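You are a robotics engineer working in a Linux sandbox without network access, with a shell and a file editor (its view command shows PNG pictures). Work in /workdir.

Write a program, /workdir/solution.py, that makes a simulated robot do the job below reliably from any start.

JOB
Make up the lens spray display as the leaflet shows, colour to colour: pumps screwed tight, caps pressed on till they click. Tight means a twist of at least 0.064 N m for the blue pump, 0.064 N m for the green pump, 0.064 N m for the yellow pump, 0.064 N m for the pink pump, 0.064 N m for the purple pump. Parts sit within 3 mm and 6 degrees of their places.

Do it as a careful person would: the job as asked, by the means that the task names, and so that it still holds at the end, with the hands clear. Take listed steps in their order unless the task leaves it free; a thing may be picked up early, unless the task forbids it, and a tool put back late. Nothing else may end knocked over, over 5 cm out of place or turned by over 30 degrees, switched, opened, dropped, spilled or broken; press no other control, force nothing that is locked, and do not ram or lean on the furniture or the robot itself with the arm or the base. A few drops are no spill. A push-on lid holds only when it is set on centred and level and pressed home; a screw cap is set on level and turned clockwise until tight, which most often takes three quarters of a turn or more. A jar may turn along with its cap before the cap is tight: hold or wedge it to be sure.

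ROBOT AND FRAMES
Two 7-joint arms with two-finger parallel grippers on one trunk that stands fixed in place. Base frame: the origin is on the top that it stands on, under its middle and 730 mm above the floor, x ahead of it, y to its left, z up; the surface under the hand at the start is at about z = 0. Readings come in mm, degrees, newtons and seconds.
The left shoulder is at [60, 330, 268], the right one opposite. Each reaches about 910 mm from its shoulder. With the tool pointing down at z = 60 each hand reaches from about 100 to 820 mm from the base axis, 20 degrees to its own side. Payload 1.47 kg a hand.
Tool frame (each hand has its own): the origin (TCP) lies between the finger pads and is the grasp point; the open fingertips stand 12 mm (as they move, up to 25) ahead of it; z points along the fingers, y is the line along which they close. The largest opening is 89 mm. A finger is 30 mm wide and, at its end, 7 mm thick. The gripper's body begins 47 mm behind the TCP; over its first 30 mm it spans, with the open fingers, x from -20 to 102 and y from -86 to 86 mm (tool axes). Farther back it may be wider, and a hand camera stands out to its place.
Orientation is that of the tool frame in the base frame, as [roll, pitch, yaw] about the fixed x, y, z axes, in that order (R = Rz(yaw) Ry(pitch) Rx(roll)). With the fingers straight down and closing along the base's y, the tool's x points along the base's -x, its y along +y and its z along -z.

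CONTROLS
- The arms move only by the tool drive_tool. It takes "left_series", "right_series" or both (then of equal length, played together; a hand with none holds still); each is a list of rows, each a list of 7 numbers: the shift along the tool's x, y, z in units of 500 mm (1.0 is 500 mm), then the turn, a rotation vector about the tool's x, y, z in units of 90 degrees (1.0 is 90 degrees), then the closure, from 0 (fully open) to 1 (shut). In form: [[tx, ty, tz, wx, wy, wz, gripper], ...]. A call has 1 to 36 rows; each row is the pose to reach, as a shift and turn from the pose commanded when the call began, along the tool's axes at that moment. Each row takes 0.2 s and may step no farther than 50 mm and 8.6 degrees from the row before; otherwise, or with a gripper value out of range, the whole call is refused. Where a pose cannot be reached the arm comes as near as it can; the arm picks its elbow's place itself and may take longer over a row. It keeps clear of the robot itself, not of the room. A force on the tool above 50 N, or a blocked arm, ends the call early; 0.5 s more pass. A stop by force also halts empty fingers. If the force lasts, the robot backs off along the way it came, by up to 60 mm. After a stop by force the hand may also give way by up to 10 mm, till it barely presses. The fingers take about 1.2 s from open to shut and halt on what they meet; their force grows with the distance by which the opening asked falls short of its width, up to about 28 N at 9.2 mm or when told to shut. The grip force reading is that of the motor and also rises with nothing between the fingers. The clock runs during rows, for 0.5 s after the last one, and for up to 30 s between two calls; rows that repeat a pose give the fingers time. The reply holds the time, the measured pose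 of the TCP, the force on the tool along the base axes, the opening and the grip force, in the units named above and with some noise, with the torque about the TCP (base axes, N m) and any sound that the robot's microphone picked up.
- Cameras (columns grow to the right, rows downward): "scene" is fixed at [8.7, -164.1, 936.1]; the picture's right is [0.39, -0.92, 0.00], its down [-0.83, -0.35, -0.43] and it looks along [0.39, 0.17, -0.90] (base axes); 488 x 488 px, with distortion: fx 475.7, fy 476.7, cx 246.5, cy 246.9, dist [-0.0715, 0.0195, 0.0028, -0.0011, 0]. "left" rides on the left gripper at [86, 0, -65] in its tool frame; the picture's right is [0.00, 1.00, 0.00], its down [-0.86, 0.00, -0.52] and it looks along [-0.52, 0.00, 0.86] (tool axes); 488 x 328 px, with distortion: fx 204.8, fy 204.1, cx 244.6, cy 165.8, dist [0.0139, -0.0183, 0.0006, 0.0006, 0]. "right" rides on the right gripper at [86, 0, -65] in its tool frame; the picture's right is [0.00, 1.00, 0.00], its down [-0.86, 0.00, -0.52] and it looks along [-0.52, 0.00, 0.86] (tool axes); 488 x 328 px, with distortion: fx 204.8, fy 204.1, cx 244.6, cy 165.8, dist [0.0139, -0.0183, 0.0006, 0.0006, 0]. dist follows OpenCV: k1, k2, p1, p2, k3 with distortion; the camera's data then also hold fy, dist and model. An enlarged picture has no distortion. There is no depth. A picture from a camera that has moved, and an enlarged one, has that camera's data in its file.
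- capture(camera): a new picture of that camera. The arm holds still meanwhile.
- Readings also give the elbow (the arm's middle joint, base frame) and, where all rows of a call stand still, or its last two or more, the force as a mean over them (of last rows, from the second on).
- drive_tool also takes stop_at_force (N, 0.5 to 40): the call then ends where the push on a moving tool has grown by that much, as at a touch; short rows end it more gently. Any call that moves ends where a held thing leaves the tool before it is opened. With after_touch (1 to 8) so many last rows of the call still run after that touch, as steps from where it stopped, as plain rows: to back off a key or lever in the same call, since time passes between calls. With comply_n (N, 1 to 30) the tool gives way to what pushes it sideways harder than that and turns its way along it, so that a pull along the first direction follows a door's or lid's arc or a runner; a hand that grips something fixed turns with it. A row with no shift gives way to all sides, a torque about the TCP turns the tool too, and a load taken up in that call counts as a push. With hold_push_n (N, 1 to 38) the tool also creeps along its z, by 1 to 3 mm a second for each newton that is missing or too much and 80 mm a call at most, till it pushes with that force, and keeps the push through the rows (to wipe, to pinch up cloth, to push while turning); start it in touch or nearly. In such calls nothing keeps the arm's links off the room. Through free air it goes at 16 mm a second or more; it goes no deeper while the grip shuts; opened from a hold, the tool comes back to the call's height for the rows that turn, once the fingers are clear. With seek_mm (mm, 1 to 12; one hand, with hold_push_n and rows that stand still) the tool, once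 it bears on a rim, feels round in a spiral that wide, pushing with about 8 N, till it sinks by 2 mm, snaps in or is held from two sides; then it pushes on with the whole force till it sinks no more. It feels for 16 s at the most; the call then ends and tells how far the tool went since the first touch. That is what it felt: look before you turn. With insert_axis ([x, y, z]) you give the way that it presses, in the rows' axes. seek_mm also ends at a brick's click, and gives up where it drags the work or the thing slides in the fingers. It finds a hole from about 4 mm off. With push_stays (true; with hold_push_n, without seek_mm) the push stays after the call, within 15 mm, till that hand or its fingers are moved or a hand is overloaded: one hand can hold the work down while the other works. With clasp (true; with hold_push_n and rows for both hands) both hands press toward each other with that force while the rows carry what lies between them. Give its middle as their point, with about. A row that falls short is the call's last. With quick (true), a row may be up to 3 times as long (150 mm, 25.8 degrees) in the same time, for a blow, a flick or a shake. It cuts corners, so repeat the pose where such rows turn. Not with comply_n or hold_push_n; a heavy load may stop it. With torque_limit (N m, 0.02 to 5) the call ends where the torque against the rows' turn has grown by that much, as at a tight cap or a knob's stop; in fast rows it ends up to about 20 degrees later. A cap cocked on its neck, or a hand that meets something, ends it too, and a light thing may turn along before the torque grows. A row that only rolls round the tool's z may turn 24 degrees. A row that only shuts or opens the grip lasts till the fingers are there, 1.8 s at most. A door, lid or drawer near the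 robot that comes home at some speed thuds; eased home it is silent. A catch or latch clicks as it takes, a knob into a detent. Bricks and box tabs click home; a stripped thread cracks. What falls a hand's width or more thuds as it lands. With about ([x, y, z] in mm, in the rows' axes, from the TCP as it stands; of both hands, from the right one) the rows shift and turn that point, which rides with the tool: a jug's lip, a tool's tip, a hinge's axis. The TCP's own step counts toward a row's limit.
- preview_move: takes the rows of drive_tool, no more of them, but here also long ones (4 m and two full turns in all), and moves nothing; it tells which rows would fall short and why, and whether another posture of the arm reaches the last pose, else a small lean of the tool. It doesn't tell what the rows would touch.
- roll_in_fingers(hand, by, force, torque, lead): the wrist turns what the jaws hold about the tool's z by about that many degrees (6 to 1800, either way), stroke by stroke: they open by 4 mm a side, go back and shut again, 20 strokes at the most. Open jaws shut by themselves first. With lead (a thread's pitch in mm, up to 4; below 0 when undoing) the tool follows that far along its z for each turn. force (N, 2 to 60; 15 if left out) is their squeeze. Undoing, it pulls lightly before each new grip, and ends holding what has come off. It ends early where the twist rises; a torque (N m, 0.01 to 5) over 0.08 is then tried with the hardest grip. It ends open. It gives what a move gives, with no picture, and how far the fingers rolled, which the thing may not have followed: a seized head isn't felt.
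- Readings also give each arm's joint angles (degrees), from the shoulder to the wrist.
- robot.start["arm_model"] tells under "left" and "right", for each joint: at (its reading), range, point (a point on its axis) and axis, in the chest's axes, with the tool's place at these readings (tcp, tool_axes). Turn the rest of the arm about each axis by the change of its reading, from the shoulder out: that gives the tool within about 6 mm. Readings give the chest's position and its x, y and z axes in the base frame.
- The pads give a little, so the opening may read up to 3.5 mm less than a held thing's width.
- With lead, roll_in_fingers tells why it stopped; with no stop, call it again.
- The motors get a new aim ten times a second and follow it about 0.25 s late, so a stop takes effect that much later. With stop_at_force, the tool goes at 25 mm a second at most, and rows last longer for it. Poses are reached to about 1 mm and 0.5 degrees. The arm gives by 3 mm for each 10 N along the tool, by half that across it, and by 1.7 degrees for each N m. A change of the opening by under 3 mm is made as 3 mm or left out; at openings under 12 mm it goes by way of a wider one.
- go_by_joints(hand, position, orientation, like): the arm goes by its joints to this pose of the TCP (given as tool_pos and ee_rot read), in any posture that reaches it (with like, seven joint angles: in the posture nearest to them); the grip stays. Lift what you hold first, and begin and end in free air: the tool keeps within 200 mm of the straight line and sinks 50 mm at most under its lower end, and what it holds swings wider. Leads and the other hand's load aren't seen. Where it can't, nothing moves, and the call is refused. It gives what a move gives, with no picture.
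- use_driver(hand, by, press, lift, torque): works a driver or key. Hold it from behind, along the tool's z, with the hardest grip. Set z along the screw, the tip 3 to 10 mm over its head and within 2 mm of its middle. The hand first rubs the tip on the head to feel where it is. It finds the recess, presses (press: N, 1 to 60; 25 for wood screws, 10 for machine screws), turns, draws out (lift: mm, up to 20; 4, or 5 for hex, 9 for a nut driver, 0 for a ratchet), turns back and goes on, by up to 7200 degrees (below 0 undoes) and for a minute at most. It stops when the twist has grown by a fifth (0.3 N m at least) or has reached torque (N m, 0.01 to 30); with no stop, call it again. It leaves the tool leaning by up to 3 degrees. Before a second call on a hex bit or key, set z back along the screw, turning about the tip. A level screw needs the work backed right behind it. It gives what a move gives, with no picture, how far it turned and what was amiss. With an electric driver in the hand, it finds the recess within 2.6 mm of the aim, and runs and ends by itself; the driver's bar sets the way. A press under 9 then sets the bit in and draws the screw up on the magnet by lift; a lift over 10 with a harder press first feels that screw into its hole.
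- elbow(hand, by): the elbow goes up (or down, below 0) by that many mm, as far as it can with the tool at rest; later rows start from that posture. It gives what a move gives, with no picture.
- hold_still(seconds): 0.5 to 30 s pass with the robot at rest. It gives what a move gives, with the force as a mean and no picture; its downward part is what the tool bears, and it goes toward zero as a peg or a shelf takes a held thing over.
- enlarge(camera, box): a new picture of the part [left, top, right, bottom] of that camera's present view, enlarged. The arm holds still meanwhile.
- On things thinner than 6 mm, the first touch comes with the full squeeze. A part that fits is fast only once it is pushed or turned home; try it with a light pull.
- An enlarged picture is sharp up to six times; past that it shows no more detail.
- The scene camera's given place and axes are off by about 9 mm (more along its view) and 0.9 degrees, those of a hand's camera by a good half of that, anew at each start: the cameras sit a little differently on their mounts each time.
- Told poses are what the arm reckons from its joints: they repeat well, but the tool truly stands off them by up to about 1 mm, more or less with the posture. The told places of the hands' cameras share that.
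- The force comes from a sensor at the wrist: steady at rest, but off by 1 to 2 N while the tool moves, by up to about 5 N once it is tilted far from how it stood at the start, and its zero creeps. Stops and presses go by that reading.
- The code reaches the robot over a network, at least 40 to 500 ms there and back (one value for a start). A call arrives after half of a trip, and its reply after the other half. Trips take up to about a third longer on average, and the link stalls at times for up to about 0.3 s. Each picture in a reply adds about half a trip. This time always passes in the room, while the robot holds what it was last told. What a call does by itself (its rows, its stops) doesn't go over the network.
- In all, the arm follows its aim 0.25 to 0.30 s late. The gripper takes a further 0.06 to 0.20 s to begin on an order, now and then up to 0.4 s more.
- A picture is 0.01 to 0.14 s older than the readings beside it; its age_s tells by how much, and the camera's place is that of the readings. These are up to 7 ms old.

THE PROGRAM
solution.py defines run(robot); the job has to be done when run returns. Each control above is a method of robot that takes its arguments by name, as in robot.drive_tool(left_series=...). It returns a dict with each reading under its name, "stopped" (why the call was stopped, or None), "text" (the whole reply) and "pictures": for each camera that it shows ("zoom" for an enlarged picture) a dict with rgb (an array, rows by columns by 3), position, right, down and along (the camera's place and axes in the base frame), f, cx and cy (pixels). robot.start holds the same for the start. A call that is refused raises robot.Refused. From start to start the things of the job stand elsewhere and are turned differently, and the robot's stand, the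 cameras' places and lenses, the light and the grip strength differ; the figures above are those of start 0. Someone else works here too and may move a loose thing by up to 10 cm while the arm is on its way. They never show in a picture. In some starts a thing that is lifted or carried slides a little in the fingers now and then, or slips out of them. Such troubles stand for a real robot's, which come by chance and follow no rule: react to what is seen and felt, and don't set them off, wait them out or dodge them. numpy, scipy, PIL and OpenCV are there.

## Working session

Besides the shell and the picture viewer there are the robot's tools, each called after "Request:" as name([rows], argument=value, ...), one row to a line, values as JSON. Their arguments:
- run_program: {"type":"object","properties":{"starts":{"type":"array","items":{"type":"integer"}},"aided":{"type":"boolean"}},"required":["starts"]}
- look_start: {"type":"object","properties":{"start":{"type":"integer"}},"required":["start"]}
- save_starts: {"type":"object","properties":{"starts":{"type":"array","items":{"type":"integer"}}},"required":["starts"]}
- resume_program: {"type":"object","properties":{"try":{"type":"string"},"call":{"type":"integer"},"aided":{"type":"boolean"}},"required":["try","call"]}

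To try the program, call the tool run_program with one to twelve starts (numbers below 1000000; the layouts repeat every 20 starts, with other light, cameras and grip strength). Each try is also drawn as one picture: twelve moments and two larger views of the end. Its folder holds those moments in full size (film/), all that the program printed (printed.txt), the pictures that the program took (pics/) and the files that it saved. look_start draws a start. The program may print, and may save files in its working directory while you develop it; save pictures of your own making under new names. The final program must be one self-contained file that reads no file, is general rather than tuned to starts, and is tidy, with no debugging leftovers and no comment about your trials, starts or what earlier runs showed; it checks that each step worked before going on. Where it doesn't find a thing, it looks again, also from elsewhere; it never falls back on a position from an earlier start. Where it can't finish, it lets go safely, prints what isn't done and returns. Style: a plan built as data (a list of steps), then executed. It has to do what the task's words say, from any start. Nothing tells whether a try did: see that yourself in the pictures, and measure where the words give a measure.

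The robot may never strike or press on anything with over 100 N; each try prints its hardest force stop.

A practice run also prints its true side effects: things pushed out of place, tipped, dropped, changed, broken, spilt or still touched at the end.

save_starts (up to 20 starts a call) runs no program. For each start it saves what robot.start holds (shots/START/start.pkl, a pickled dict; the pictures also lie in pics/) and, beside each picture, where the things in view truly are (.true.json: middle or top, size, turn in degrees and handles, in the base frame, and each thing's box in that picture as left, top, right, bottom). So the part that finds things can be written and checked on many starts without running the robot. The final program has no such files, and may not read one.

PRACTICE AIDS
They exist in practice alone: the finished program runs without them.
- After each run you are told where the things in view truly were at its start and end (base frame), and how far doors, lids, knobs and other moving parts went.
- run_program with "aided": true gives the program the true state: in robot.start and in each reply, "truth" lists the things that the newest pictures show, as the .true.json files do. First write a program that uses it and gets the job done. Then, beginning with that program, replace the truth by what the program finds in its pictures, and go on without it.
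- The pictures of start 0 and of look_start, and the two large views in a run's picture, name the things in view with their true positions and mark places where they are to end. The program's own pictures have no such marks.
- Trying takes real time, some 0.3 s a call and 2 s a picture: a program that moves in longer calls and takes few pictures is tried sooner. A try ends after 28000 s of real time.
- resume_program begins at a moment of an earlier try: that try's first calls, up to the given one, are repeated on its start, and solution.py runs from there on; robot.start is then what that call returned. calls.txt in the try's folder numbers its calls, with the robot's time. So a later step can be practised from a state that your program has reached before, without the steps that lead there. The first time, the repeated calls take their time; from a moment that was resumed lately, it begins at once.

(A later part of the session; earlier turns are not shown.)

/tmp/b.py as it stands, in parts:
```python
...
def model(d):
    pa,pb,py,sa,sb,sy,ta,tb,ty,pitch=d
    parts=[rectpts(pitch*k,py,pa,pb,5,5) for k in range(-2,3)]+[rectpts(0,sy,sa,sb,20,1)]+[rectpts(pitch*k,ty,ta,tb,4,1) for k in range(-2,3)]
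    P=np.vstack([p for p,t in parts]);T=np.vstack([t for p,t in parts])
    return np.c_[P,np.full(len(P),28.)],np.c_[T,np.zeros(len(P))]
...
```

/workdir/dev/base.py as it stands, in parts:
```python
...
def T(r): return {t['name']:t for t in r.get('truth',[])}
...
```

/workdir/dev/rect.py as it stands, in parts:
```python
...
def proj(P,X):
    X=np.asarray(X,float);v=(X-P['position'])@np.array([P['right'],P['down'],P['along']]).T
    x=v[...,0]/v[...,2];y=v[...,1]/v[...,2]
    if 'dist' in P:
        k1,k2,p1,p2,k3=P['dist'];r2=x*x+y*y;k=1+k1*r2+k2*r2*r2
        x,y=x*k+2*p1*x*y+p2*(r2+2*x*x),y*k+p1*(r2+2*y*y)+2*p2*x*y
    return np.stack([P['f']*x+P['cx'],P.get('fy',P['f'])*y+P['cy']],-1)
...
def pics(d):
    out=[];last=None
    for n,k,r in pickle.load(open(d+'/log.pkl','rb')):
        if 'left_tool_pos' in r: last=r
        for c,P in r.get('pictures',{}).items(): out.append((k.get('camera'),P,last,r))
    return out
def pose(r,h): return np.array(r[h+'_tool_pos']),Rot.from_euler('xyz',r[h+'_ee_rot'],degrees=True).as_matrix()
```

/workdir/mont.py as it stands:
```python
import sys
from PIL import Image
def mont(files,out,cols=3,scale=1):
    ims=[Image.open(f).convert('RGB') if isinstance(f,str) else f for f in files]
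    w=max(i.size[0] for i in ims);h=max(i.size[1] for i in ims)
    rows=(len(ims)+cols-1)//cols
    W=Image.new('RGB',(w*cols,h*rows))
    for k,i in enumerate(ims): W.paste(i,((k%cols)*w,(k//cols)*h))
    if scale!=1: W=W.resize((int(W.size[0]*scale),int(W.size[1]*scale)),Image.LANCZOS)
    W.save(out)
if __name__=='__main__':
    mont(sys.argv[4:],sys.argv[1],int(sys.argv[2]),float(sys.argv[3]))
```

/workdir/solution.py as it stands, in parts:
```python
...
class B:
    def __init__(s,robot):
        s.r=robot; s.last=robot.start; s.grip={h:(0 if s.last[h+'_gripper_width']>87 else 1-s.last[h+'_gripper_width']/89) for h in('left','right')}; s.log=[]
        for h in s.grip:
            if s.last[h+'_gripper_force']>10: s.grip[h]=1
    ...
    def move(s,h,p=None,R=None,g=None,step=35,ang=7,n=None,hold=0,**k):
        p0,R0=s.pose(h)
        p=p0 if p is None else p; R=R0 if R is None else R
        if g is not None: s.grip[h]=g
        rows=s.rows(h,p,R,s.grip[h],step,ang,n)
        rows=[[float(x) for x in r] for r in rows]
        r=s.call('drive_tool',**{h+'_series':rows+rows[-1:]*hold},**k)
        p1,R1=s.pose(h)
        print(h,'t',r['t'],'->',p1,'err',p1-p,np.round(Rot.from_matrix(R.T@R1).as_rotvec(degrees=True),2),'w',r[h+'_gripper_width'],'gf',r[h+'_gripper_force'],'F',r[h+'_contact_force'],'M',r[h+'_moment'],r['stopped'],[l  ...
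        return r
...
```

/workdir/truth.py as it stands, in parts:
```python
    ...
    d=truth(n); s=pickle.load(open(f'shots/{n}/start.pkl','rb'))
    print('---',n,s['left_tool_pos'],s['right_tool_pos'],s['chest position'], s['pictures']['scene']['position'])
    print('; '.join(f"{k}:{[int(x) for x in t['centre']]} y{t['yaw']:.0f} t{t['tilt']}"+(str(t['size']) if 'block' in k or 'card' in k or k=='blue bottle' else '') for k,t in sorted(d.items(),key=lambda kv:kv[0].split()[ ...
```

View /workdir/pics/a.png

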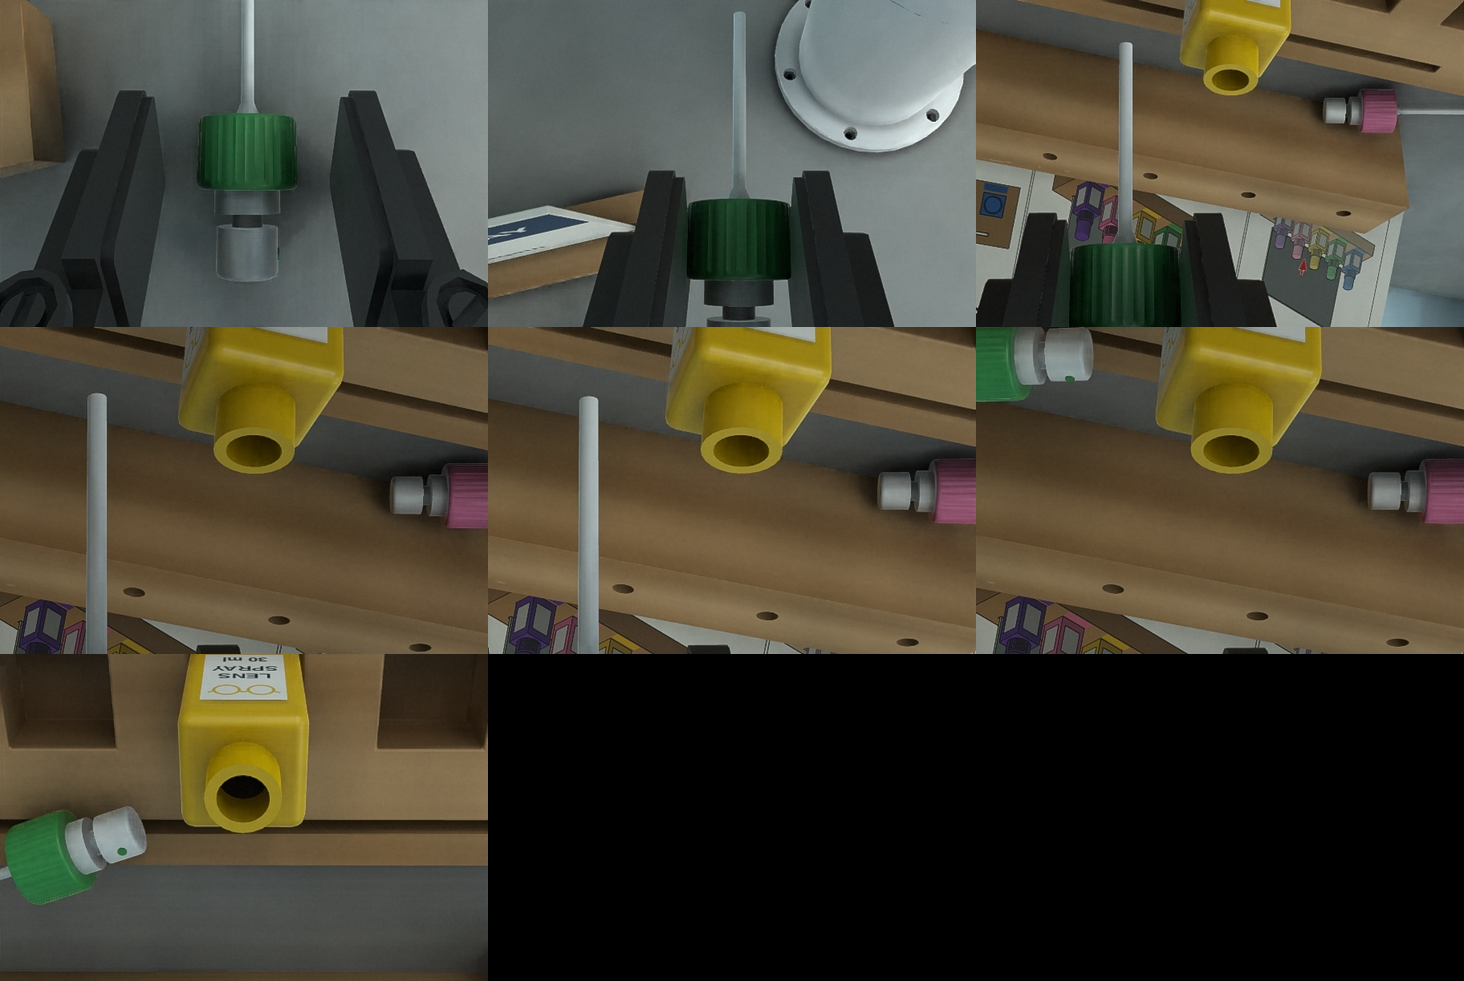

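```bash
cd /workdir; cat > /tmp/k.py <<'E'
import sys;sys.path.insert(0,'dev')
from rect import *
import glob
np.set_printoptions(precision=2,suppress=True,linewidth=200)
def fk(m,q):
    R=np.eye(3);t=np.zeros(3);pts=[];axs=[]
    for a,p,q0,qi in zip(m['axis'],m['point'],m['at'],q):
        a=np.array(a);a/=np.linalg.norm(a);p=np.array(p)
        pts.append(R@p+t);axs.append(R@a)
        Ri=Rot.from_rotvec(a*(qi-q0),degrees=True).as_matrix();t=t+R@(p-Ri@p);R=R@Ri
    return R@m['tcp']+t+[0,0,268],R@np.array(m['tool_axes']).T,np.array(pts)+[0,0,268],np.array(axs)
for n in (2,7):
  s=pickle.load(open(f'shots/{n}/start.pkl','rb'))
  for h in('left','right'):
    p,R,pts,axs=fk(s['arm_model'][h],np.zeros(7));print(h,p,R.ravel());print(np.c_[pts,axs].ravel())
s=pickle.load(open(f'shots/2/start.pkl','rb'))
for h in('left','right'):
  E=[]
  for f in glob.glob('runs/*/log.pkl'):
    for n,k,r in pickle.load(open(f,'rb')):
        if 'left_tool_pos' in r:
            p,R,_,_=fk(s['arm_model'][h],r[h+'_joint angles']);p1,R1=pose(r,h)
            E.append([*(p-p1),*Rot.from_matrix(R@R1.T).as_rotvec(degrees=True)])
  E=np.array(E);print(h,E.mean(0),abs(E).max(0))
for n,k,r in pickle.load(open('runs/008_start2/log.pkl','rb')):
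    if 'left_tool_pos' in r: print(n,r['right_tool_pos'],r['right_joint angles'],r['right_elbow'])
E
python3 /tmp/k.py | head -40
```

```text
left [ -40.99  329.95 1150.29] [-1. -0. -0.  0. -1. -0. -0. -0.  1.]
[  60.    330.    268.      0.      0.     -1.     60.    330.    268.      0.      1.      0.     60.    330.03  561.04   -0.     -0.     -1.    112.53  329.98  561.02    0.      1.      0.
   34.99  330.04  903.5     0.     -0.     -1.     34.99  330.04  903.5     0.      1.     -0.    -40.99  329.96 1000.49    0.      0.     -1.  ]
right [ -40.8  -330.03 1150.3 ] [-1.  0.  0. -0. -1. -0.  0. -0.  1.]
[  60.   -330.    268.      0.      0.      1.     60.   -330.    268.     -0.      1.      0.     60.   -329.97  561.02    0.     -0.      1.    112.53 -329.91  561.02    0.      1.     -0.
   35.09 -329.92  903.55    0.     -0.      1.     35.09 -329.92  903.55   -0.      1.      0.    -40.86 -329.97 1000.5     0.     -0.      1.  ]
left [ -41.05  329.96 1150.34] [-1.  0. -0. -0. -1. -0. -0. -0.  1.]
[  60.    330.    268.      0.      0.     -1.     60.    330.    268.      0.      1.      0.     59.99  329.95  561.04    0.      0.     -1.    112.54  329.93  561.06    0.      1.      0.
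   35.06  329.9   903.54    0.      0.     -1.     35.06  329.9   903.54    0.      1.      0.    -40.98  329.98 1000.54    0.      0.     -1.  ]
right [ -41.11 -330.14 1150.39] [-1.  0. -0. -0. -1.  0. -0.  0.  1.]
[  60.   -330.    268.      0.      0.      1.     60.   -330.    268.     -0.      1.      0.     60.   -330.02  561.02   -0.      0.      1.    112.46 -330.    561.06   -0.      1.     -0.
   34.95 -330.03  903.57   -0.     -0.      1.     34.95 -330.03  903.57   -0.      1.      0.    -41.07 -330.07 1000.59   -0.      0.      1.  ]
left [-0.05 -0.01  0.03 -0.01  0.    0.01] [0.77 0.86 0.46 0.1  0.13 0.18]
right [ 0.02 -0.03  0.09  0.01 -0.   -0.01] [0.5  0.59 0.84 0.12 0.1  0.15]
go_by_joints [178.1, -211.6, 159.8] [-21.2, -61.5, 78.8, 145.1, 21.0, 98.8, 121.0] [-157.0, -191.0, 417.1]
drive_tool [178.1, -211.8, 159.8] [-21.2, -61.5, 78.8, 145.1, 21.0, 98.8, 120.9] [-157.0, -191.0, 417.1]
drive_tool [177.2, -211.5, 59.4] [-30.8, -53.2, 99.4, 148.1, 29.3, 82.3, 130.0] [-119.1, -163.0, 437.1]
drive_tool [179.1, -211.7, 30.0] [-36.9, -49.0, 107.0, 148.4, 29.6, 75.3, 134.2] [-94.8, -150.9, 449.1]
drive_tool [177.9, -211.4, 29.9] [-36.6, -48.7, 106.9, 148.6, 29.5, 75.2, 133.8] [-95.1, -152.2, 450.1]
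drive_tool [177.9, -212.2, 29.9] [-37.0, -48.9, 107.3, 148.4, 29.4, 75.4, 133.8] [-95.1, -150.9, 449.0]
drive_tool [177.9, -212.3, 29.9] [-37.0, -48.9, 107.3, 148.4, 29.4, 75.4, 133.8] [-95.1, -150.9, 449.0]
drive_tool [176.9, -211.5, 229.9] [-13.2, -50.5, 65.5, 140.3, 7.9, 105.1, 127.5] [-135.9, -235.1, 471.1]
drive_tool [284.1, -56.6, 172.1] [-23.5, -115.8, 68.1, 150.8, 77.5, 94.2, 175.4] [-170.1, -177.1, 158.0]
drive_tool [284.8, -56.6, 171.8] [-23.6, -115.6, 68.1, 150.8, 77.5, 94.1, 175.2] [-170.0, -176.0, 159.0]
drive_tool [286.0, -55.8, 173.4] [-23.8, -115.6, 68.0, 150.9, 77.9, 93.9, 175.2] [-170.0, -174.8, 159.1]
drive_tool [286.8, -56.2, 172.0] [-23.8, -115.6, 68.3, 151.0, 78.1, 93.7, 175.1] [-170.0, -174.8, 159.1]
drive_tool [288.2, -55.6, 170.5] [-23.3, -116.2, 69.0, 151.4, 79.0, 93.2, 175.6] [-170.1, -178.0, 155.9]
drive_tool [288.1, -55.5, 170.4] [-23.3, -116.1, 69.0, 151.4, 79.0, 93.2, 175.6] [-170.1, -178.0, 155.9]
drive_tool [288.3, -56.5, 172.8] [-23.5, -115.9, 68.5, 151.4, 78.5, 93.2, 175.3] [-170.0, -177.2, 157.1]
go_by_joints [318.4, -29.2, 184.4] [30.1, -11.5, 18.6, 136.1, 4.5, 55.0, -134.4] [43.0, -319.9, 564.8]
```

```bash
cd /workdir; mkdir -p src; cat > src/a_geometry.py <<'E'
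"""Makes up the lens spray display: bottles, pumps, caps and header card.

Lengths are in mm, angles in degrees, forces in N. A pose is a 4 x 4 matrix in the base frame.
"""
import re
from dataclasses import dataclass, field
from functools import lru_cache
from itertools import permutations, product

import cv2
import numpy as np
from scipy.ndimage import gaussian_filter1d, map_coordinates
from scipy.optimize import least_squares, linear_sum_assignment
from scipy.spatial.transform import Rotation

HANDS = ("left", "right")
COLOURS = ("blue", "green", "yellow", "pink", "purple")


class Trouble(Exception):
    """A step did not go as planned; it may be tried again."""


# ---------------------------------------------------------------- poses

def shift(x=0.0, y=0.0, z=0.0):
    pose = np.eye(4)
    pose[:3, 3] = x, y, z
    return pose


def turn(x=0.0, y=0.0, z=0.0):
    """The turn by a rotation vector."""
    pose = np.eye(4)
    pose[:3, :3] = Rotation.from_rotvec([x, y, z], degrees=True).as_matrix()
    return pose


def inverse(pose):
    return np.linalg.inv(pose)


def apply(pose, points):
    return np.asarray(points, float) @ pose[:3, :3].T + pose[:3, 3]


def rotvec(pose):
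    return Rotation.from_matrix(pose[..., :3, :3]).as_rotvec(degrees=True)


def norm(v):
    return np.linalg.norm(v, axis=-1)


def heading(v):
    return float(np.degrees(np.arctan2(v[1], v[0])))


def lean(pose):
    """How far the pose's z is from upright."""
    return float(np.degrees(np.arccos(np.clip(pose[2, 2], -1, 1))))


def wrap(angle, period=360.0):
    return (angle + period / 2) % period - period / 2


def flat(x, y, yaw=0.0, z=0.0):
    return shift(x, y, z) @ turn(z=yaw)


def between(a, b, part):
    """The pose that lies a part of the way from a to b."""
    step = inverse(a) @ b
    return a @ shift(*step[:3, 3] * part) @ turn(*rotvec(step) * part)


def aim(yaw=0.0, tilt=0.0):
    """Fingers down, camera looking toward yaw; tilt swings the fingers toward the camera's side."""
    return turn(z=yaw) @ turn(y=180 + tilt)


# ---------------------------------------------------------------- the arms

FULL_OPENING = 89.0
FINGER_HALF_WIDTH = 16.0

# Spheres round the links of the outstretched arm: link, x, y, z from the shoulder, radius.
LINK_SPHERES = np.array(
    [(0, 0, 0, z, 50) for z in (-235, -195, -155, -115)]
    + [(1, 0, 0, z, 50) for z in (-75, -35, 0)]
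    + [(2, 0, y, z, 48) for y, z in ((60, 0), (55, 50), (25, 100), (0, 145))]
    + [(3, x, 0, z, 48) for x, z in ((0, 195), (20, 245), (52, 293))]
    + [(4, x, y, z, 44) for x, y, z in ((52, -60, 293), (25, -50, 340), (-10, -20, 390), (-25, 0, 435))]
    + [(5, -25, y, z, r) for y, z, r in ((0, 480, 42), (30, 530, 36), (55, 580, 34), (55, 635, 42))]
    + [(6, x, 0, z, 43) for x, z in ((-25, 635), (-65, 635), (-101, 610), (-101, 650), (-101, 690))]
    + [(7, -101, 0, 730, 42)], float)


def fingertip(width):
    """How far the fingertips stand ahead of the TCP at this opening."""
    return float(np.sqrt(55.0 ** 2 - (width / 2 - 8.9) ** 2) - 30.0)


@lru_cache(maxsize=None)
def hand_spheres(width):
    """Spheres that fill the gripper at this opening: x, y, z in the tool frame, radius."""
    tip, pad = fingertip(width), width / 2
    knuckle = np.array([pad + 11, tip - 46])
    elbow = np.array([np.interp(width, (0, 40, 89), (40, 61, 78)), np.interp(width, (0, 40, 89), (-46, -48, -65))])
    half = [(x, pad + 3.5, tip - z, 3.5) for x in np.linspace(-12.5, 12.5, 5) for z in (3.5, 9, 16, 24, 32, 39)]
    half += [(x, pad + 9, tip - z, 4.5) for x in (-4, 4) for z in (13, 21, 29, 37)]
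    half += [(x, *knuckle, 8) for x in (-8, 8)]
    half += [(0, *(knuckle + (elbow - knuckle) * k), 9) for k in (0.33, 0.66, 1.0)]
    half += [(0, (elbow[0] + 50) / 2, elbow[1] - 14, 10), (0, 33, -66, 23), (0, 28, -95, 29), (0, 15, -125, 36)]
    half += [(-45, 7, z, 17) for z in (-88, -108)]
    middle = [(0, 0, -66, 23), (0, 0, -95, 29), (91, 0, -79, 24), (50, 0, -110, 9), (66, 0, -100, 9)]
    return np.array(half + [(x, -y, z, r) for x, y, z, r in half] + middle, float)


class Arm:
    """Forward and inverse kinematics of one arm, for many postures at once."""

    def __init__(self, model, chest):
        axes = np.array(model["axis"]) @ chest[:3, :3].T
        axes /= norm(axes)[:, None]
        points = apply(chest, model["point"])
        self.set_joints(axes, points)
        upright = self.links(-np.array([model["at"]]))[0]
        tool = chest @ shift(*model["tcp"])
        tool[:3, :3] = Rotation.from_matrix(chest[:3, :3] @ np.transpose(model["tool_axes"])).as_matrix()
        self.tool_upright = upright[7] @ tool
        self.set_joints(np.einsum("jab,jb->ja", upright[:7, :3, :3], axes),
                        np.array([apply(link, point) for link, point in zip(upright, points)]))
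        self.low, self.high = np.transpose(model["range"])
        self.shoulder = self.points[0]
        self.side = np.sign(self.shoulder[1] - chest[1, 3])
        self.sphere_link = LINK_SPHERES[:, 0].astype(int)
        self.sphere_centres = self.shoulder + LINK_SPHERES[:, 1:4] * (1, -self.side, 1) @ chest[:3, :3].T

    def set_joints(self, axes, points):
        self.axes, self.points = axes, points
        self.twists = np.zeros((7, 4, 4))
        self.twists[:, :3, :3] = np.cross(np.eye(3), axes[:, None])
        self.twists[:, :3, 3] = np.cross(points, axes)

    def links(self, joints):
        """For each posture, how the base and the seven links have moved from the outstretched arm."""
        angles = np.radians(joints)[..., None, None]
        steps = np.eye(4) + np.sin(angles) * self.twists + (1 - np.cos(angles)) * (self.twists @ self.twists)
        chain = [np.broadcast_to(np.eye(4), (len(joints), 4, 4))]
        for j in range(7):
            chain.append(chain[-1] @ steps[:, j])
        return np.stack(chain, 1)

    def tool(self, joints):
        return self.links(joints)[:, 7] @ self.tool_upright

    def spheres(self, joints):
        """The centres of the link spheres, and the tool's pose, for each posture."""
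        links = self.links(joints)
        moved = links[:, self.sphere_link]
        centres = np.einsum("nsab,sb->nsa", moved[..., :3, :3], self.sphere_centres) + moved[..., :3, 3]
        return centres, links[:, 7] @ self.tool_upright

    def slack(self, joints):
        """How far each posture is from the nearest end of a joint's range."""
        return np.minimum(joints - self.low, self.high - joints).min(-1)

    def solve(self, poses, seeds, rounds=40, ease=0.0):
        """Postures near the seeds that reach the poses, and which of them do. Ease leads off the joints' ends."""
        joints = np.array(seeds, float)
        middle, span = (self.low + self.high) / 2, (self.high - self.low) / 2
        for k in range(rounds + 1):
            links = self.links(joints)
            tool = links[:, 7] @ self.tool_upright
            error = np.c_[(poses[..., :3, 3] - tool[:, :3, 3]) / 300,
                          np.radians(rotvec(poses @ tool.transpose(0, 2, 1)))]
            if k == rounds:
                return joints, norm(error) < 2e-3
            axes = np.einsum("njab,jb->nja", links[:, :7, :3, :3], self.axes)
            points = np.einsum("njab,jb->nja", links[:, :7, :3, :3], self.points) + links[:, :7, :3, 3]
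            jacobian = np.concatenate([np.cross(axes, tool[:, None, :3, 3] - points) / 300, axes], 2)
            pull = -ease * ((joints - middle) / span) ** 5 * (k < rounds - 6)
            error -= np.einsum("nja,nj->na", jacobian, pull)
            gram = jacobian.transpose(0, 2, 1) @ jacobian + 1e-3 * np.eye(6)
            step = np.degrees((jacobian @ np.linalg.solve(gram, error[..., None]))[..., 0] + pull)
            step /= np.maximum(1, abs(step).max(1) / 25)[:, None]
            joints = np.clip(joints + step, self.low + 2, self.high - 2)
E
cat > /tmp/k.py <<'E'
import sys;sys.path.insert(0,'dev');sys.path.insert(0,'.')
from rect import proj,pics,pickle
exec(open('src/a_geometry.py').read())
from mont import mont;from PIL import Image
ims=[]
def draw(P,s,r):
    im=cv2.resize(P['rgb'],None,fx=1.5,fy=1.5)
    for h in HANDS:
        a=Arm(s['arm_model'][h],shift(0,0,268));C,T=a.spheres(np.array([r[h+'_joint angles']]))
        S=np.r_[np.c_[C[0],LINK_SPHERES[:,4]],np.c_[apply(T[0],hand_spheres(89)[:,:3]),hand_spheres(89)[:,3]]]
        for x in S:
            d=(x[:3]-P['position'])@P['along']
            if d>150 and norm(x[:3]-P['position'])<1.6*d: u=proj(P,x[:3])*1.5;cv2.circle(im,(int(u[0]),int(u[1])),int(1.5*x[3]*P['f']/d),(255,0,0) if h=='left' else (0,0,255),1)
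    ims.append(Image.fromarray(im))
for n in(3,10):
    s=pickle.load(open(f'shots/{n}/start.pkl','rb'));draw(s['pictures']['scene'],s,s)
L=pics('runs/004_start2');draw(L[0][1],s,L[0][2]);draw(L[11][1],s,L[11][2])
mont(ims,'pics/a.png',2)
E
python3 /tmp/k.py
```

```text
(no output)
```

View /workdir/pics/a.png

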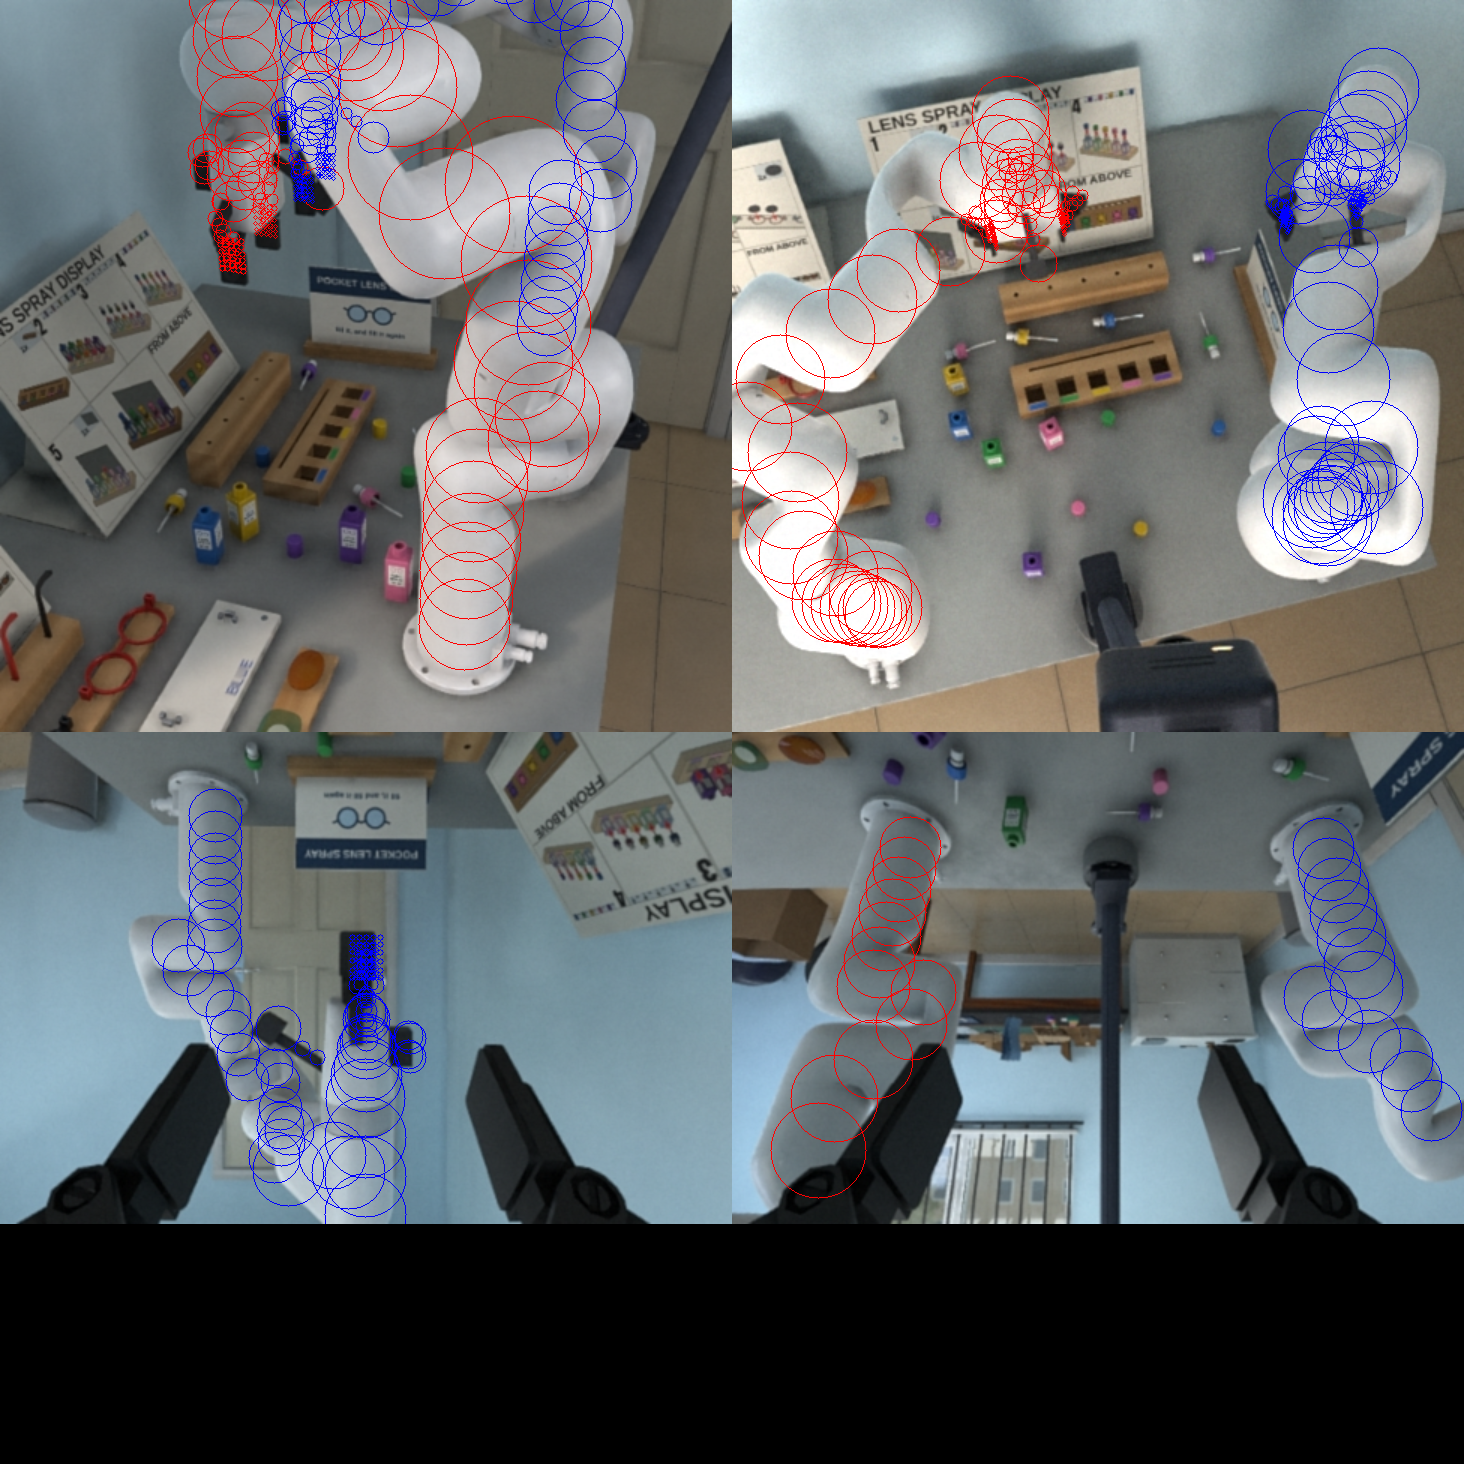

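```bash
cd /workdir; python3 - <<'E'
s=open('src/a_geometry.py').read()
a=s.index("    + [(2, 0, y");b=s.index("    + [(6, x")
s=s[:a]+'''    + [(2, 0, y, z, 48) for y, z in ((45, 0), (85, 0), (85, 55), (80, 110), (40, 110), (0, 110), (0, 155))]
    + [(3, x, 0, z, 48) for x, z in ((0, 200), (25, 245), (52, 293))]
    + [(4, x, y, z, 45) for x, y, z in ((52, -45, 293), (52, -85, 293), (15, -85, 335), (-25, -80, 380),
                                       (-25, -40, 380), (-25, 0, 380), (-25, 0, 425))]
    + [(5, -25, y, z, r) for y, z, r in ((0, 470, 42), (-25, 515, 38), (-60, 550, 34), (-70, 590, 34), (-60, 635, 42))]
'''+s[b:]
open('src/a_geometry.py','w').write(s)
s=open('/tmp/k.py').read().replace("(3,10)","(3,10,7,11)").replace("L=pics","#").replace("mont(ims,'pics/a.png',2)","mont(ims,'pics/a.png',2,.8)")
open('/tmp/k.py','w').write(s)
E
python3 /tmp/k.py
```

```text
(no output)
```

View /workdir/pics/a.png

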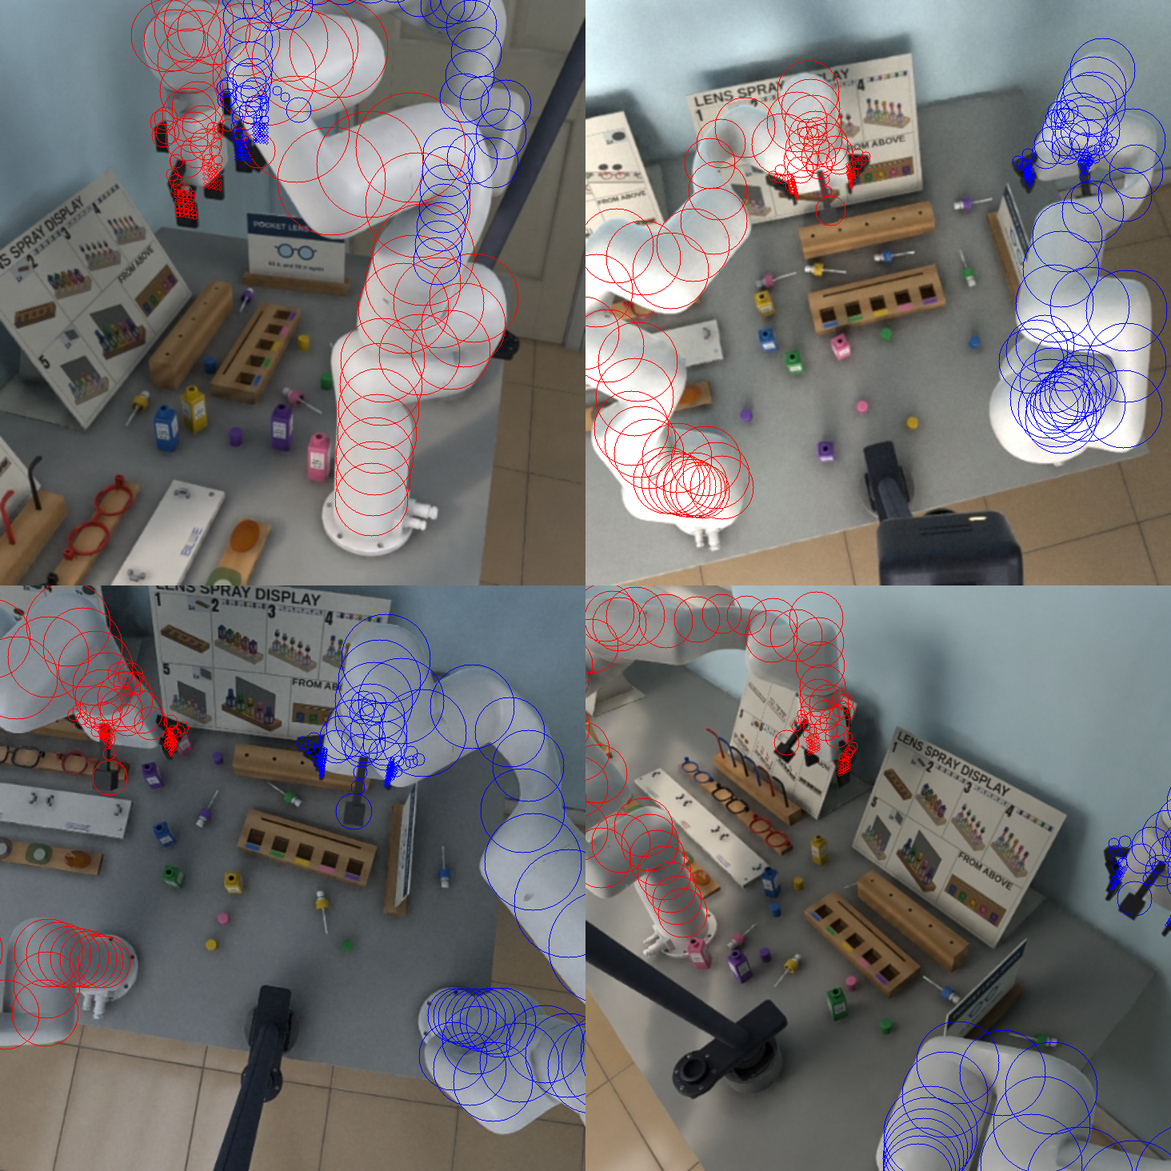

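```bash
cd /workdir; cat > src/b_motion.py <<'E'


# ---------------------------------------------------------------- keeping clear

LINK_MARGIN = 8.0
TRAVEL_MARGIN = 14.0
JOINT_SLACK = 8.0
MOST_LEAN_OF_BOTTLE = 25.0


def box(pose, low, high):
    """A solid: the frame of its middle, and its half sizes."""
    low, high = np.array(low, float), np.array(high, float)
    return pose @ shift(*(low + high) / 2), (high - low) / 2


# The camera mast on the trunk.
MAST = [box(shift(), (-45, -45, 0), (45, 45, 90)), box(shift(), (-135, -27, 70), (78, 27, 118)),
        box(shift(-25, 0, 110) @ turn(y=-14), (-32, -18, 0), (32, 18, 900))]


class Space:
    """The room as one arm meets it, with a given opening and load."""

    def __init__(self, arm, solids, other_arm, width, load=None):
        self.arm, self.other_arm = arm, other_arm
        self.frames = np.array([inverse(pose) for pose, _ in solids])
        self.halves = np.array([half for _, half in solids])
        reach = np.array([abs(pose[:3, :3]) @ half for pose, half in solids])
        middles = np.array([pose[:3, 3] for pose, _ in solids])
        self.lows, self.highs = middles - reach, middles + reach
        self.hand = hand_spheres(round(width))
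        if load is not None:
            self.hand = np.vstack([self.hand, load])
        self.bulky = (self.hand[:, 3] > 8) | (np.arange(len(self.hand)) % 7 == 0)

    def room_gap(self, centres, radii):
        """For each set of spheres, the least gap to the table and the solids; 40 stands for ample."""
        points, radii = centres.reshape(-1, 3), np.tile(radii, len(centres))
        gaps = np.minimum(points[:, 2] - radii, 40.0)
        low, high = points - radii[:, None] - 40, points + radii[:, None] + 40
        for k in np.flatnonzero(((self.lows < high.max(0)) & (self.highs > low.min(0))).all(1)):
            near = np.flatnonzero((low[:, 2] < self.highs[k, 2]) & (high[:, 1] > self.lows[k, 1])
                                  & (low[:, 1] < self.highs[k, 1]) & (high[:, 0] > self.lows[k, 0])
                                  & (low[:, 0] < self.highs[k, 0]))
            out = abs(apply(self.frames[k], points[near])) - self.halves[k]
            distance = norm(np.maximum(out, 0)) + np.minimum(out.max(1), 0)
            gaps[near] = np.minimum(gaps[near], distance - radii[near])
        return gaps.reshape(len(centres), -1).min(1)

    @staticmethod
    def sphere_gap(a, a_radii, b, b_radii):
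        square = (a * a).sum(-1)[..., None] + (b * b).sum(-1)[..., None, :] - 2 * a @ np.swapaxes(b, -1, -2)
        return (np.sqrt(np.maximum(square, 0)) - a_radii[:, None] - b_radii).min((-1, -2))

    def hand_centres(self, poses):
        return self.hand[:, :3] @ poses[:, :3, :3].transpose(0, 2, 1) + poses[:, None, :3, 3]

    def hand_gap(self, poses):
        centres = self.hand_centres(np.asarray(poses))
        to_other = self.sphere_gap(centres[:, self.bulky], self.hand[self.bulky, 3],
                                   self.other_arm[:, :3], self.other_arm[:, 3])
        return np.minimum(self.room_gap(centres, self.hand[:, 3]), to_other - LINK_MARGIN)

    def link_gap(self, joints):
        """The least gap of the links to the room, to the other arm and to their own arm, less a margin."""
        centres, tool = self.arm.spheres(joints)
        link, radii = self.arm.sphere_link, LINK_SPHERES[:, 4]
        moving, outer, inner = link >= 2, link >= 6, link <= 3
        hand, hand_radii = self.hand_centres(tool)[:, self.bulky], self.hand[self.bulky, 3]
        forearm = (link == 4) | (link == 5)
        return np.min([
            self.room_gap(centres[:, moving], radii[moving]) - LINK_MARGIN,
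            self.sphere_gap(centres[:, moving], radii[moving], self.other_arm[:, :3], self.other_arm[:, 3]) - 20,
            self.sphere_gap(centres[:, outer], radii[outer], centres[:, inner], radii[inner]),
            self.sphere_gap(centres[:, forearm], radii[forearm], centres[:, link <= 1], radii[link <= 1]),
            self.sphere_gap(centres[:, link == 5], radii[link == 5], centres[:, link == 2], radii[link == 2]) + 10,
            self.sphere_gap(hand, hand_radii, centres[:, link <= 5], radii[link <= 5]) - LINK_MARGIN], 0)

    def follow(self, joints, poses):
        """Leads postures along straight moves through the poses: where they end, and their least slack."""
        slack = self.arm.slack(joints)
        for a, b in zip(poses, poses[1:]):
            step = inverse(a) @ b
            parts = int(max(norm(step[:3, 3]) / 35, norm(rotvec(step)) / 20)) + 1
            for k in range(1, parts + 1):
                if not (slack > 0).any():
                    return joints, slack
                before = joints
                joints, reached = self.arm.solve(between(a, b, k / parts), joints, rounds=4)
                smooth = abs(joints - before).max(1) < 32
                slack = np.where(reached & smooth & (self.link_gap(joints) > 0),
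                                 np.minimum(slack, self.arm.slack(joints)), -1)
        return joints, slack

    def postures(self, poses, near):
        """Postures at the first pose from which the arm can go straight through the others, best first."""
        natural = np.array([[50, -20, -20, 120, -10, 75, 0], [75, -35, -50, 125, -25, 85, 0],
                            [10, -20, 25, 125, 10, 75, 0], [40, 20, 0, 90, 0, 70, 0],
                            [100, -50, -75, 130, -50, 90, 0], [-20, -55, 65, 135, 45, 90, 0],
                            [50, -10, -20, 130, -70, 50, 0], [50, -10, 0, 130, 70, 50, 0],
                            [0, -60, 0, 150, 0, 100, 0], [95, 20, -10, 100, 0, 70, 0]], float)
        seeds = np.vstack([near, near] + [natural + (0, 0, 0, 0, 0, 0, roll) for roll in (-120, 0, 120)])
        seeds[1, 6] *= -1
        joints, reached = self.arm.solve(poses[0], seeds, rounds=28, ease=0.12)
        joints = joints[reached]
        if len(joints):
            joints = joints[self.link_gap(joints) > 4]
        if not len(joints):
            return joints
        _, slack = self.follow(joints, poses)
        odd = (abs(joints - natural[0]) * (0.5, 0.6, 0.6, 0.3, 0.6, 0.3, 0.1)).sum(1)
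        cost = odd + 0.25 * abs(joints - near).max(1) + 4 * np.maximum(0, 30 - slack)
        good = slack > JOINT_SLACK
        return joints[good][np.argsort(cost[good])]

    def route(self, start, goal, rng, upright=None):
        """Postures between which the joints can go straight from start to goal, or None.

        Upright is a direction in the tool frame that has to keep pointing up."""
        arm = self.arm
        ends = np.array([start, goal])
        margin = min(TRAVEL_MARGIN, 0.7 * self.hand_gap(arm.tool(ends)).min() - 0.5)
        link_margin = min(0.0, self.link_gap(ends).min() - 2)

        def clear(joints):
            tool = arm.tool(joints)
            far = np.minimum(*(norm(tool[:, :3, 3] - end[:3, 3]) for end in arm.tool(ends)))
            good = self.hand_gap(tool) > np.minimum(TRAVEL_MARGIN, margin + 0.15 * far)
            if upright is not None:
                good &= tool[:, 2, :3] @ upright > np.cos(np.radians(MOST_LEAN_OF_BOTTLE))
            return good & (self.link_gap(joints) > link_margin)

        def free(a, b):
            line = np.linspace(a, b, int(abs(b - a).max() / 1.5) + 3)[1:-1]
            return all(clear(line[k::4]).all() for k in (2, 0, 1, 3) if len(line[k::4]))

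        nodes, known = ends, {}
        for spread in (None, 0, 15, 35, 60):
            if spread is not None:
                parts = np.r_[0, 0, 0, 1, 1, 1, rng.random(24)][:, None]
                seeds = start + (goal - start) * parts + rng.normal(0, 1, (30, 7)) * spread
                poses = arm.tool(seeds)
                poses[:, 2, 3] = np.maximum(poses[:, 2, 3], ends_height := arm.tool(ends)[:, 2, 3].min())
                poses[:, 2, 3] += np.tile([40, 100, 190], 10) * (poses[:, 2, 3] < ends_height + 250)
                if upright is not None:
                    for pose in poses:
                        right = Rotation.align_vectors([0, 0, 1], pose[:3, :3] @ upright)[0]
                        pose[:3, :3] = right.as_matrix() @ pose[:3, :3]
                more, reached = arm.solve(poses, seeds, rounds=12)
                nodes = np.vstack([nodes, more[reached & clear(more)]])
            for _ in range(40):
                path = self.shortest(nodes, known)
                if path is None:
                    break
                for i, j in zip(path, path[1:]):
                    if (i, j) not in known:
                        known[i, j] = known[j, i] = free(nodes[i], nodes[j])
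                if all(known[edge] for edge in zip(path, path[1:])):
                    return nodes[path]
        return None

    @staticmethod
    def shortest(nodes, known):
        """The shortest way from node 0 to node 1 over edges not known to be blocked."""
        cost = norm((nodes[:, None] - nodes) * (1, 1, 1, 1, 0.7, 0.7, 0.4)) + 25
        for edge, is_free in known.items():
            cost[edge] = cost[edge] * 0.8 if is_free else np.inf
        total = np.r_[0, np.full(len(nodes) - 1, np.inf)]
        came = np.zeros(len(nodes), int)
        for _ in range(5):
            offer = total[:, None] + cost
            came = np.where(offer.min(0) < total, offer.argmin(0), came)
            total = np.minimum(total, offer.min(0))
        if not np.isfinite(total[1]):
            return None
        path = [1]
        while path[0]:
            path.insert(0, came[path[0]])
        return path


# ---------------------------------------------------------------- moving

class Link:
    """The line to the robot; it keeps the newest readings."""

    def __init__(self, robot):
        self.robot, self.reading = robot, robot.start

    def call(self, control, **arguments):
        try:
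            reply = getattr(self.robot, control)(**arguments)
        except self.robot.Refused as why:
            raise Trouble(f"{control} was refused: {why}") from None
        if "left_tool_pos" in reply:
            self.reading = reply
        return reply


class Hand:
    """One arm with its gripper: readings and plain moves."""

    def __init__(self, link, name):
        start = link.robot.start
        chest = shift(*start["chest position"])
        chest[:3, :3] = np.transpose(start["chest axes"])
        self.link, self.name = link, name
        self.arm = Arm(start["arm_model"][name], chest)
        self.ordered = self.pose
        self.closure = float(np.clip(1 - self.width / FULL_OPENING, 0, 1))

    def read(self, what):
        return np.array(self.link.reading[f"{self.name}_{what}"], float)

    @property
    def pose(self):
        pose = shift(*self.read("tool_pos"))
        pose[:3, :3] = Rotation.from_euler("xyz", self.read("ee_rot"), degrees=True).as_matrix()
        return pose

    @property
    def joints(self):
        return self.read("joint angles")

    @property
    def width(self):
        return float(self.read("gripper_width"))

    @property
    def force(self):
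        return self.read("contact_force")

    def spheres(self):
        centres, tool = self.arm.spheres(self.joints[None])
        hand = hand_spheres(round(self.width))
        hand = hand[(hand[:, 3] > 8) | (np.arange(len(hand)) % 5 == 0)]
        return np.r_[np.c_[centres[0], LINK_SPHERES[:, 4]], np.c_[apply(tool[0], hand[:, :3]), hand[:, 3] + 4]]

    def drive(self, poses, **options):
        """Plays the poses as rows."""
        steps = inverse(self.ordered) @ np.array(poses)
        rows = np.c_[steps[:, :3, 3] / 500, rotvec(steps) / 90, np.full(len(steps), self.closure)]
        reply = self.link.call("drive_tool", **{f"{self.name}_series": rows.tolist()}, **options)
        error = inverse(self.pose) @ poses[-1]
        astray = norm(error[:3, 3]) > 2.5 or norm(rotvec(error)) > 1.5
        self.ordered = self.pose if reply["stopped"] or astray else poses[-1]
        return reply

    def line(self, goal, pace=30.0, turn_pace=7.0, rest=0, **options):
        """Goes straight to the goal, pace mm a row, and rests there for so many rows."""
        step = inverse(self.ordered) @ goal
        count = int(min(36 - rest, max(norm(step[:3, 3]) / pace, norm(rotvec(step)) / turn_pace) + 1))
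        poses = [between(self.ordered, goal, k / count) for k in range(1, count + 1)]
        return self.drive(poses + [goal] * rest, **options)

    def grip(self, width):
        self.closure = float(np.clip(1 - width / FULL_OPENING, 0, 1))
        return self.drive([self.ordered])

    def swing(self, joints):
        """Goes by the joints to a posture."""
        pose = self.arm.tool(joints[None])[0]
        angles = Rotation.from_matrix(pose[:3, :3]).as_euler("xyz", degrees=True)
        reply = self.link.call("go_by_joints", hand=self.name, position=pose[:3, 3].tolist(),
                               orientation=angles.tolist(), like=joints.tolist())
        self.ordered = self.pose if reply["stopped"] else pose
        return reply
E
cat > dev/t.py <<'E'

import pickle,time
np.set_printoptions(precision=2,suppress=True,linewidth=200)
LOG=[]
_call=Link.call
def call(self,control,**k):
    r=_call(self,control,**k);LOG.append((control,k,r));return r
Link.call=call
def say(h,tag=''):
    r=h.link.reading;e=inverse(h.ordered)@h.pose
    print(tag,r['t'],h.pose[:3,3],'err',h.pose[:3,3]-h.ordered[:3,3],rotvec(e),'w',h.width,h.read('gripper_force'),'F',h.force,'M',h.read('moment'),'j7',h.joints[6],[l for l in r['text'].split('\n') if not l.startswith(('left_','right_','chest','t:')) and 'joints allow' not in l])
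def T(r): return {t['name']:t for t in r.get('truth',[])}
def show(L,*names):
    t=T(L.call('capture',camera='scene'))
    for n in names: print('   ',{k:v for k,v in t.get(n,{}).items() if k!='size'})
    return t
def zoom(h,X,half):
    T_=h.pose; c=apply(T_,[86,0,-65]); ax=np.array([[0,1,0],[-.856,0,-.517],[-.517,0,.856]])@T_[:3,:3].T
    v=ax@(np.array(X)-c); u=205*v[0]/v[2]+244; w=205*v[1]/v[2]+164; hw=half*205/v[2]; hh=hw*328/488
    return h.link.call('enlarge',camera=h.name,box=[int(x) for x in [max(0,u-hw),max(0,w-hh),min(488,u+hw),min(328,w+hh)]])
SOL=MAST+[box(shift(),(50,-200,0),(500,320,90)),box(shift(),(220,-275,0),(440,-235,165)),box(shift(),(540,-300,0),(750,700,270))]
def go(H,h,poses,width=None):
    o=[x for x in H.values() if x is not h][0]
    S=Space(h.arm,SOL,o.spheres(),h.width);t0=time.time()
    P=S.postures(poses,h.joints);t1=time.time()
    for q in P:
        path=S.route(h.joints,q,np.random.default_rng(0))
        if path is not None: break
    print('plan',len(P),len(path),t1-t0,time.time()-t1)
    for q in path[1:]:
        h.swing(q);print('   like',q,'got',h.joints-q);say(h,'swing')
def setup(robot):
    if 'arm_model' not in robot.start: robot.start['arm_model']=ARM
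    L=Link(robot);H={n:Hand(L,n) for n in HANDS}
    for h in H.values():
        if h.read('gripper_force')>10: h.closure=1.
    return L,H
def save(): pickle.dump(LOG,open('log.pkl','wb'))
E
python3 -c "
import pickle;print('ARM=',pickle.load(open('shots/2/start.pkl','rb'))['arm_model'])" >> dev/t.py
cat > dev/e1.py <<'E'
def run(robot):
  try:
    L,H=setup(robot);h=H['right']
    th=50; g=shift(8,0,-25+6.5)
    N=np.array([318.3,-29.3,85]); P=shift(*N)@shift(z=13)@aim(30,th-90)@g
    up=lambda d:shift(z=d)@P
    go(H,h,[up(90),P])
    h.line(up(56),rest=1);say(h,'56')
    for d in ((0,0,0),(.3,0,0),(.3,0,0),(.3,0,0),(.3,0,0),(-.3,0,0),(-.3,0,0),(-.3,0,0),(-.3,0,0),(0,.5,0),(0,.5,0),(0,-.5,0),(0,-.5,0)):
        h.line(shift(*d)@h.ordered);say(h,str(d))
    zoom(h,N+[0,0,30],70)
    h.line(up(5),stop_at_force=3);say(h,'5')
    zoom(h,N+[0,0,10],50)
    h.line(up(-10),pace=2,stop_at_force=3);say(h,'-10')
    zoom(h,N+[0,0,10],50)
    show(L,'green pump','yellow bottle')
    h.grip(34);say(h,'open')
    zoom(h,N+[0,0,10],50)
    show(L,'green pump','yellow bottle')
    h.line(shift(z=20)@h.ordered@shift(z=-50))
    Q=shift(*N)@aim(0)
    go(H,h,[shift(z=100)@Q,Q])
    zoom(h,N+[0,0,10],50)
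  finally: save()
E
mk(){ cat src/a_geometry.py src/b_motion.py dev/t.py dev/e1.py > solution.py; }; mk; cat runs/008_start2/calls.txt | sed -n 18,32p
```

```text
18 30.0 s go_by_joints
19 31.9 s go_by_joints
20 37.8 s go_by_joints
21 39.7 s drive_tool
22 41.5 s drive_tool
23 42.8 s drive_tool
24 44.1 s drive_tool
25 45.5 s drive_tool
26 45.8 s enlarge
27 47.7 s drive_tool
28 49.8 s drive_tool
29 50.2 s enlarge
30 54.5 s drive_tool
31 55.6 s drive_tool
32 56.7 s drive_tool
```

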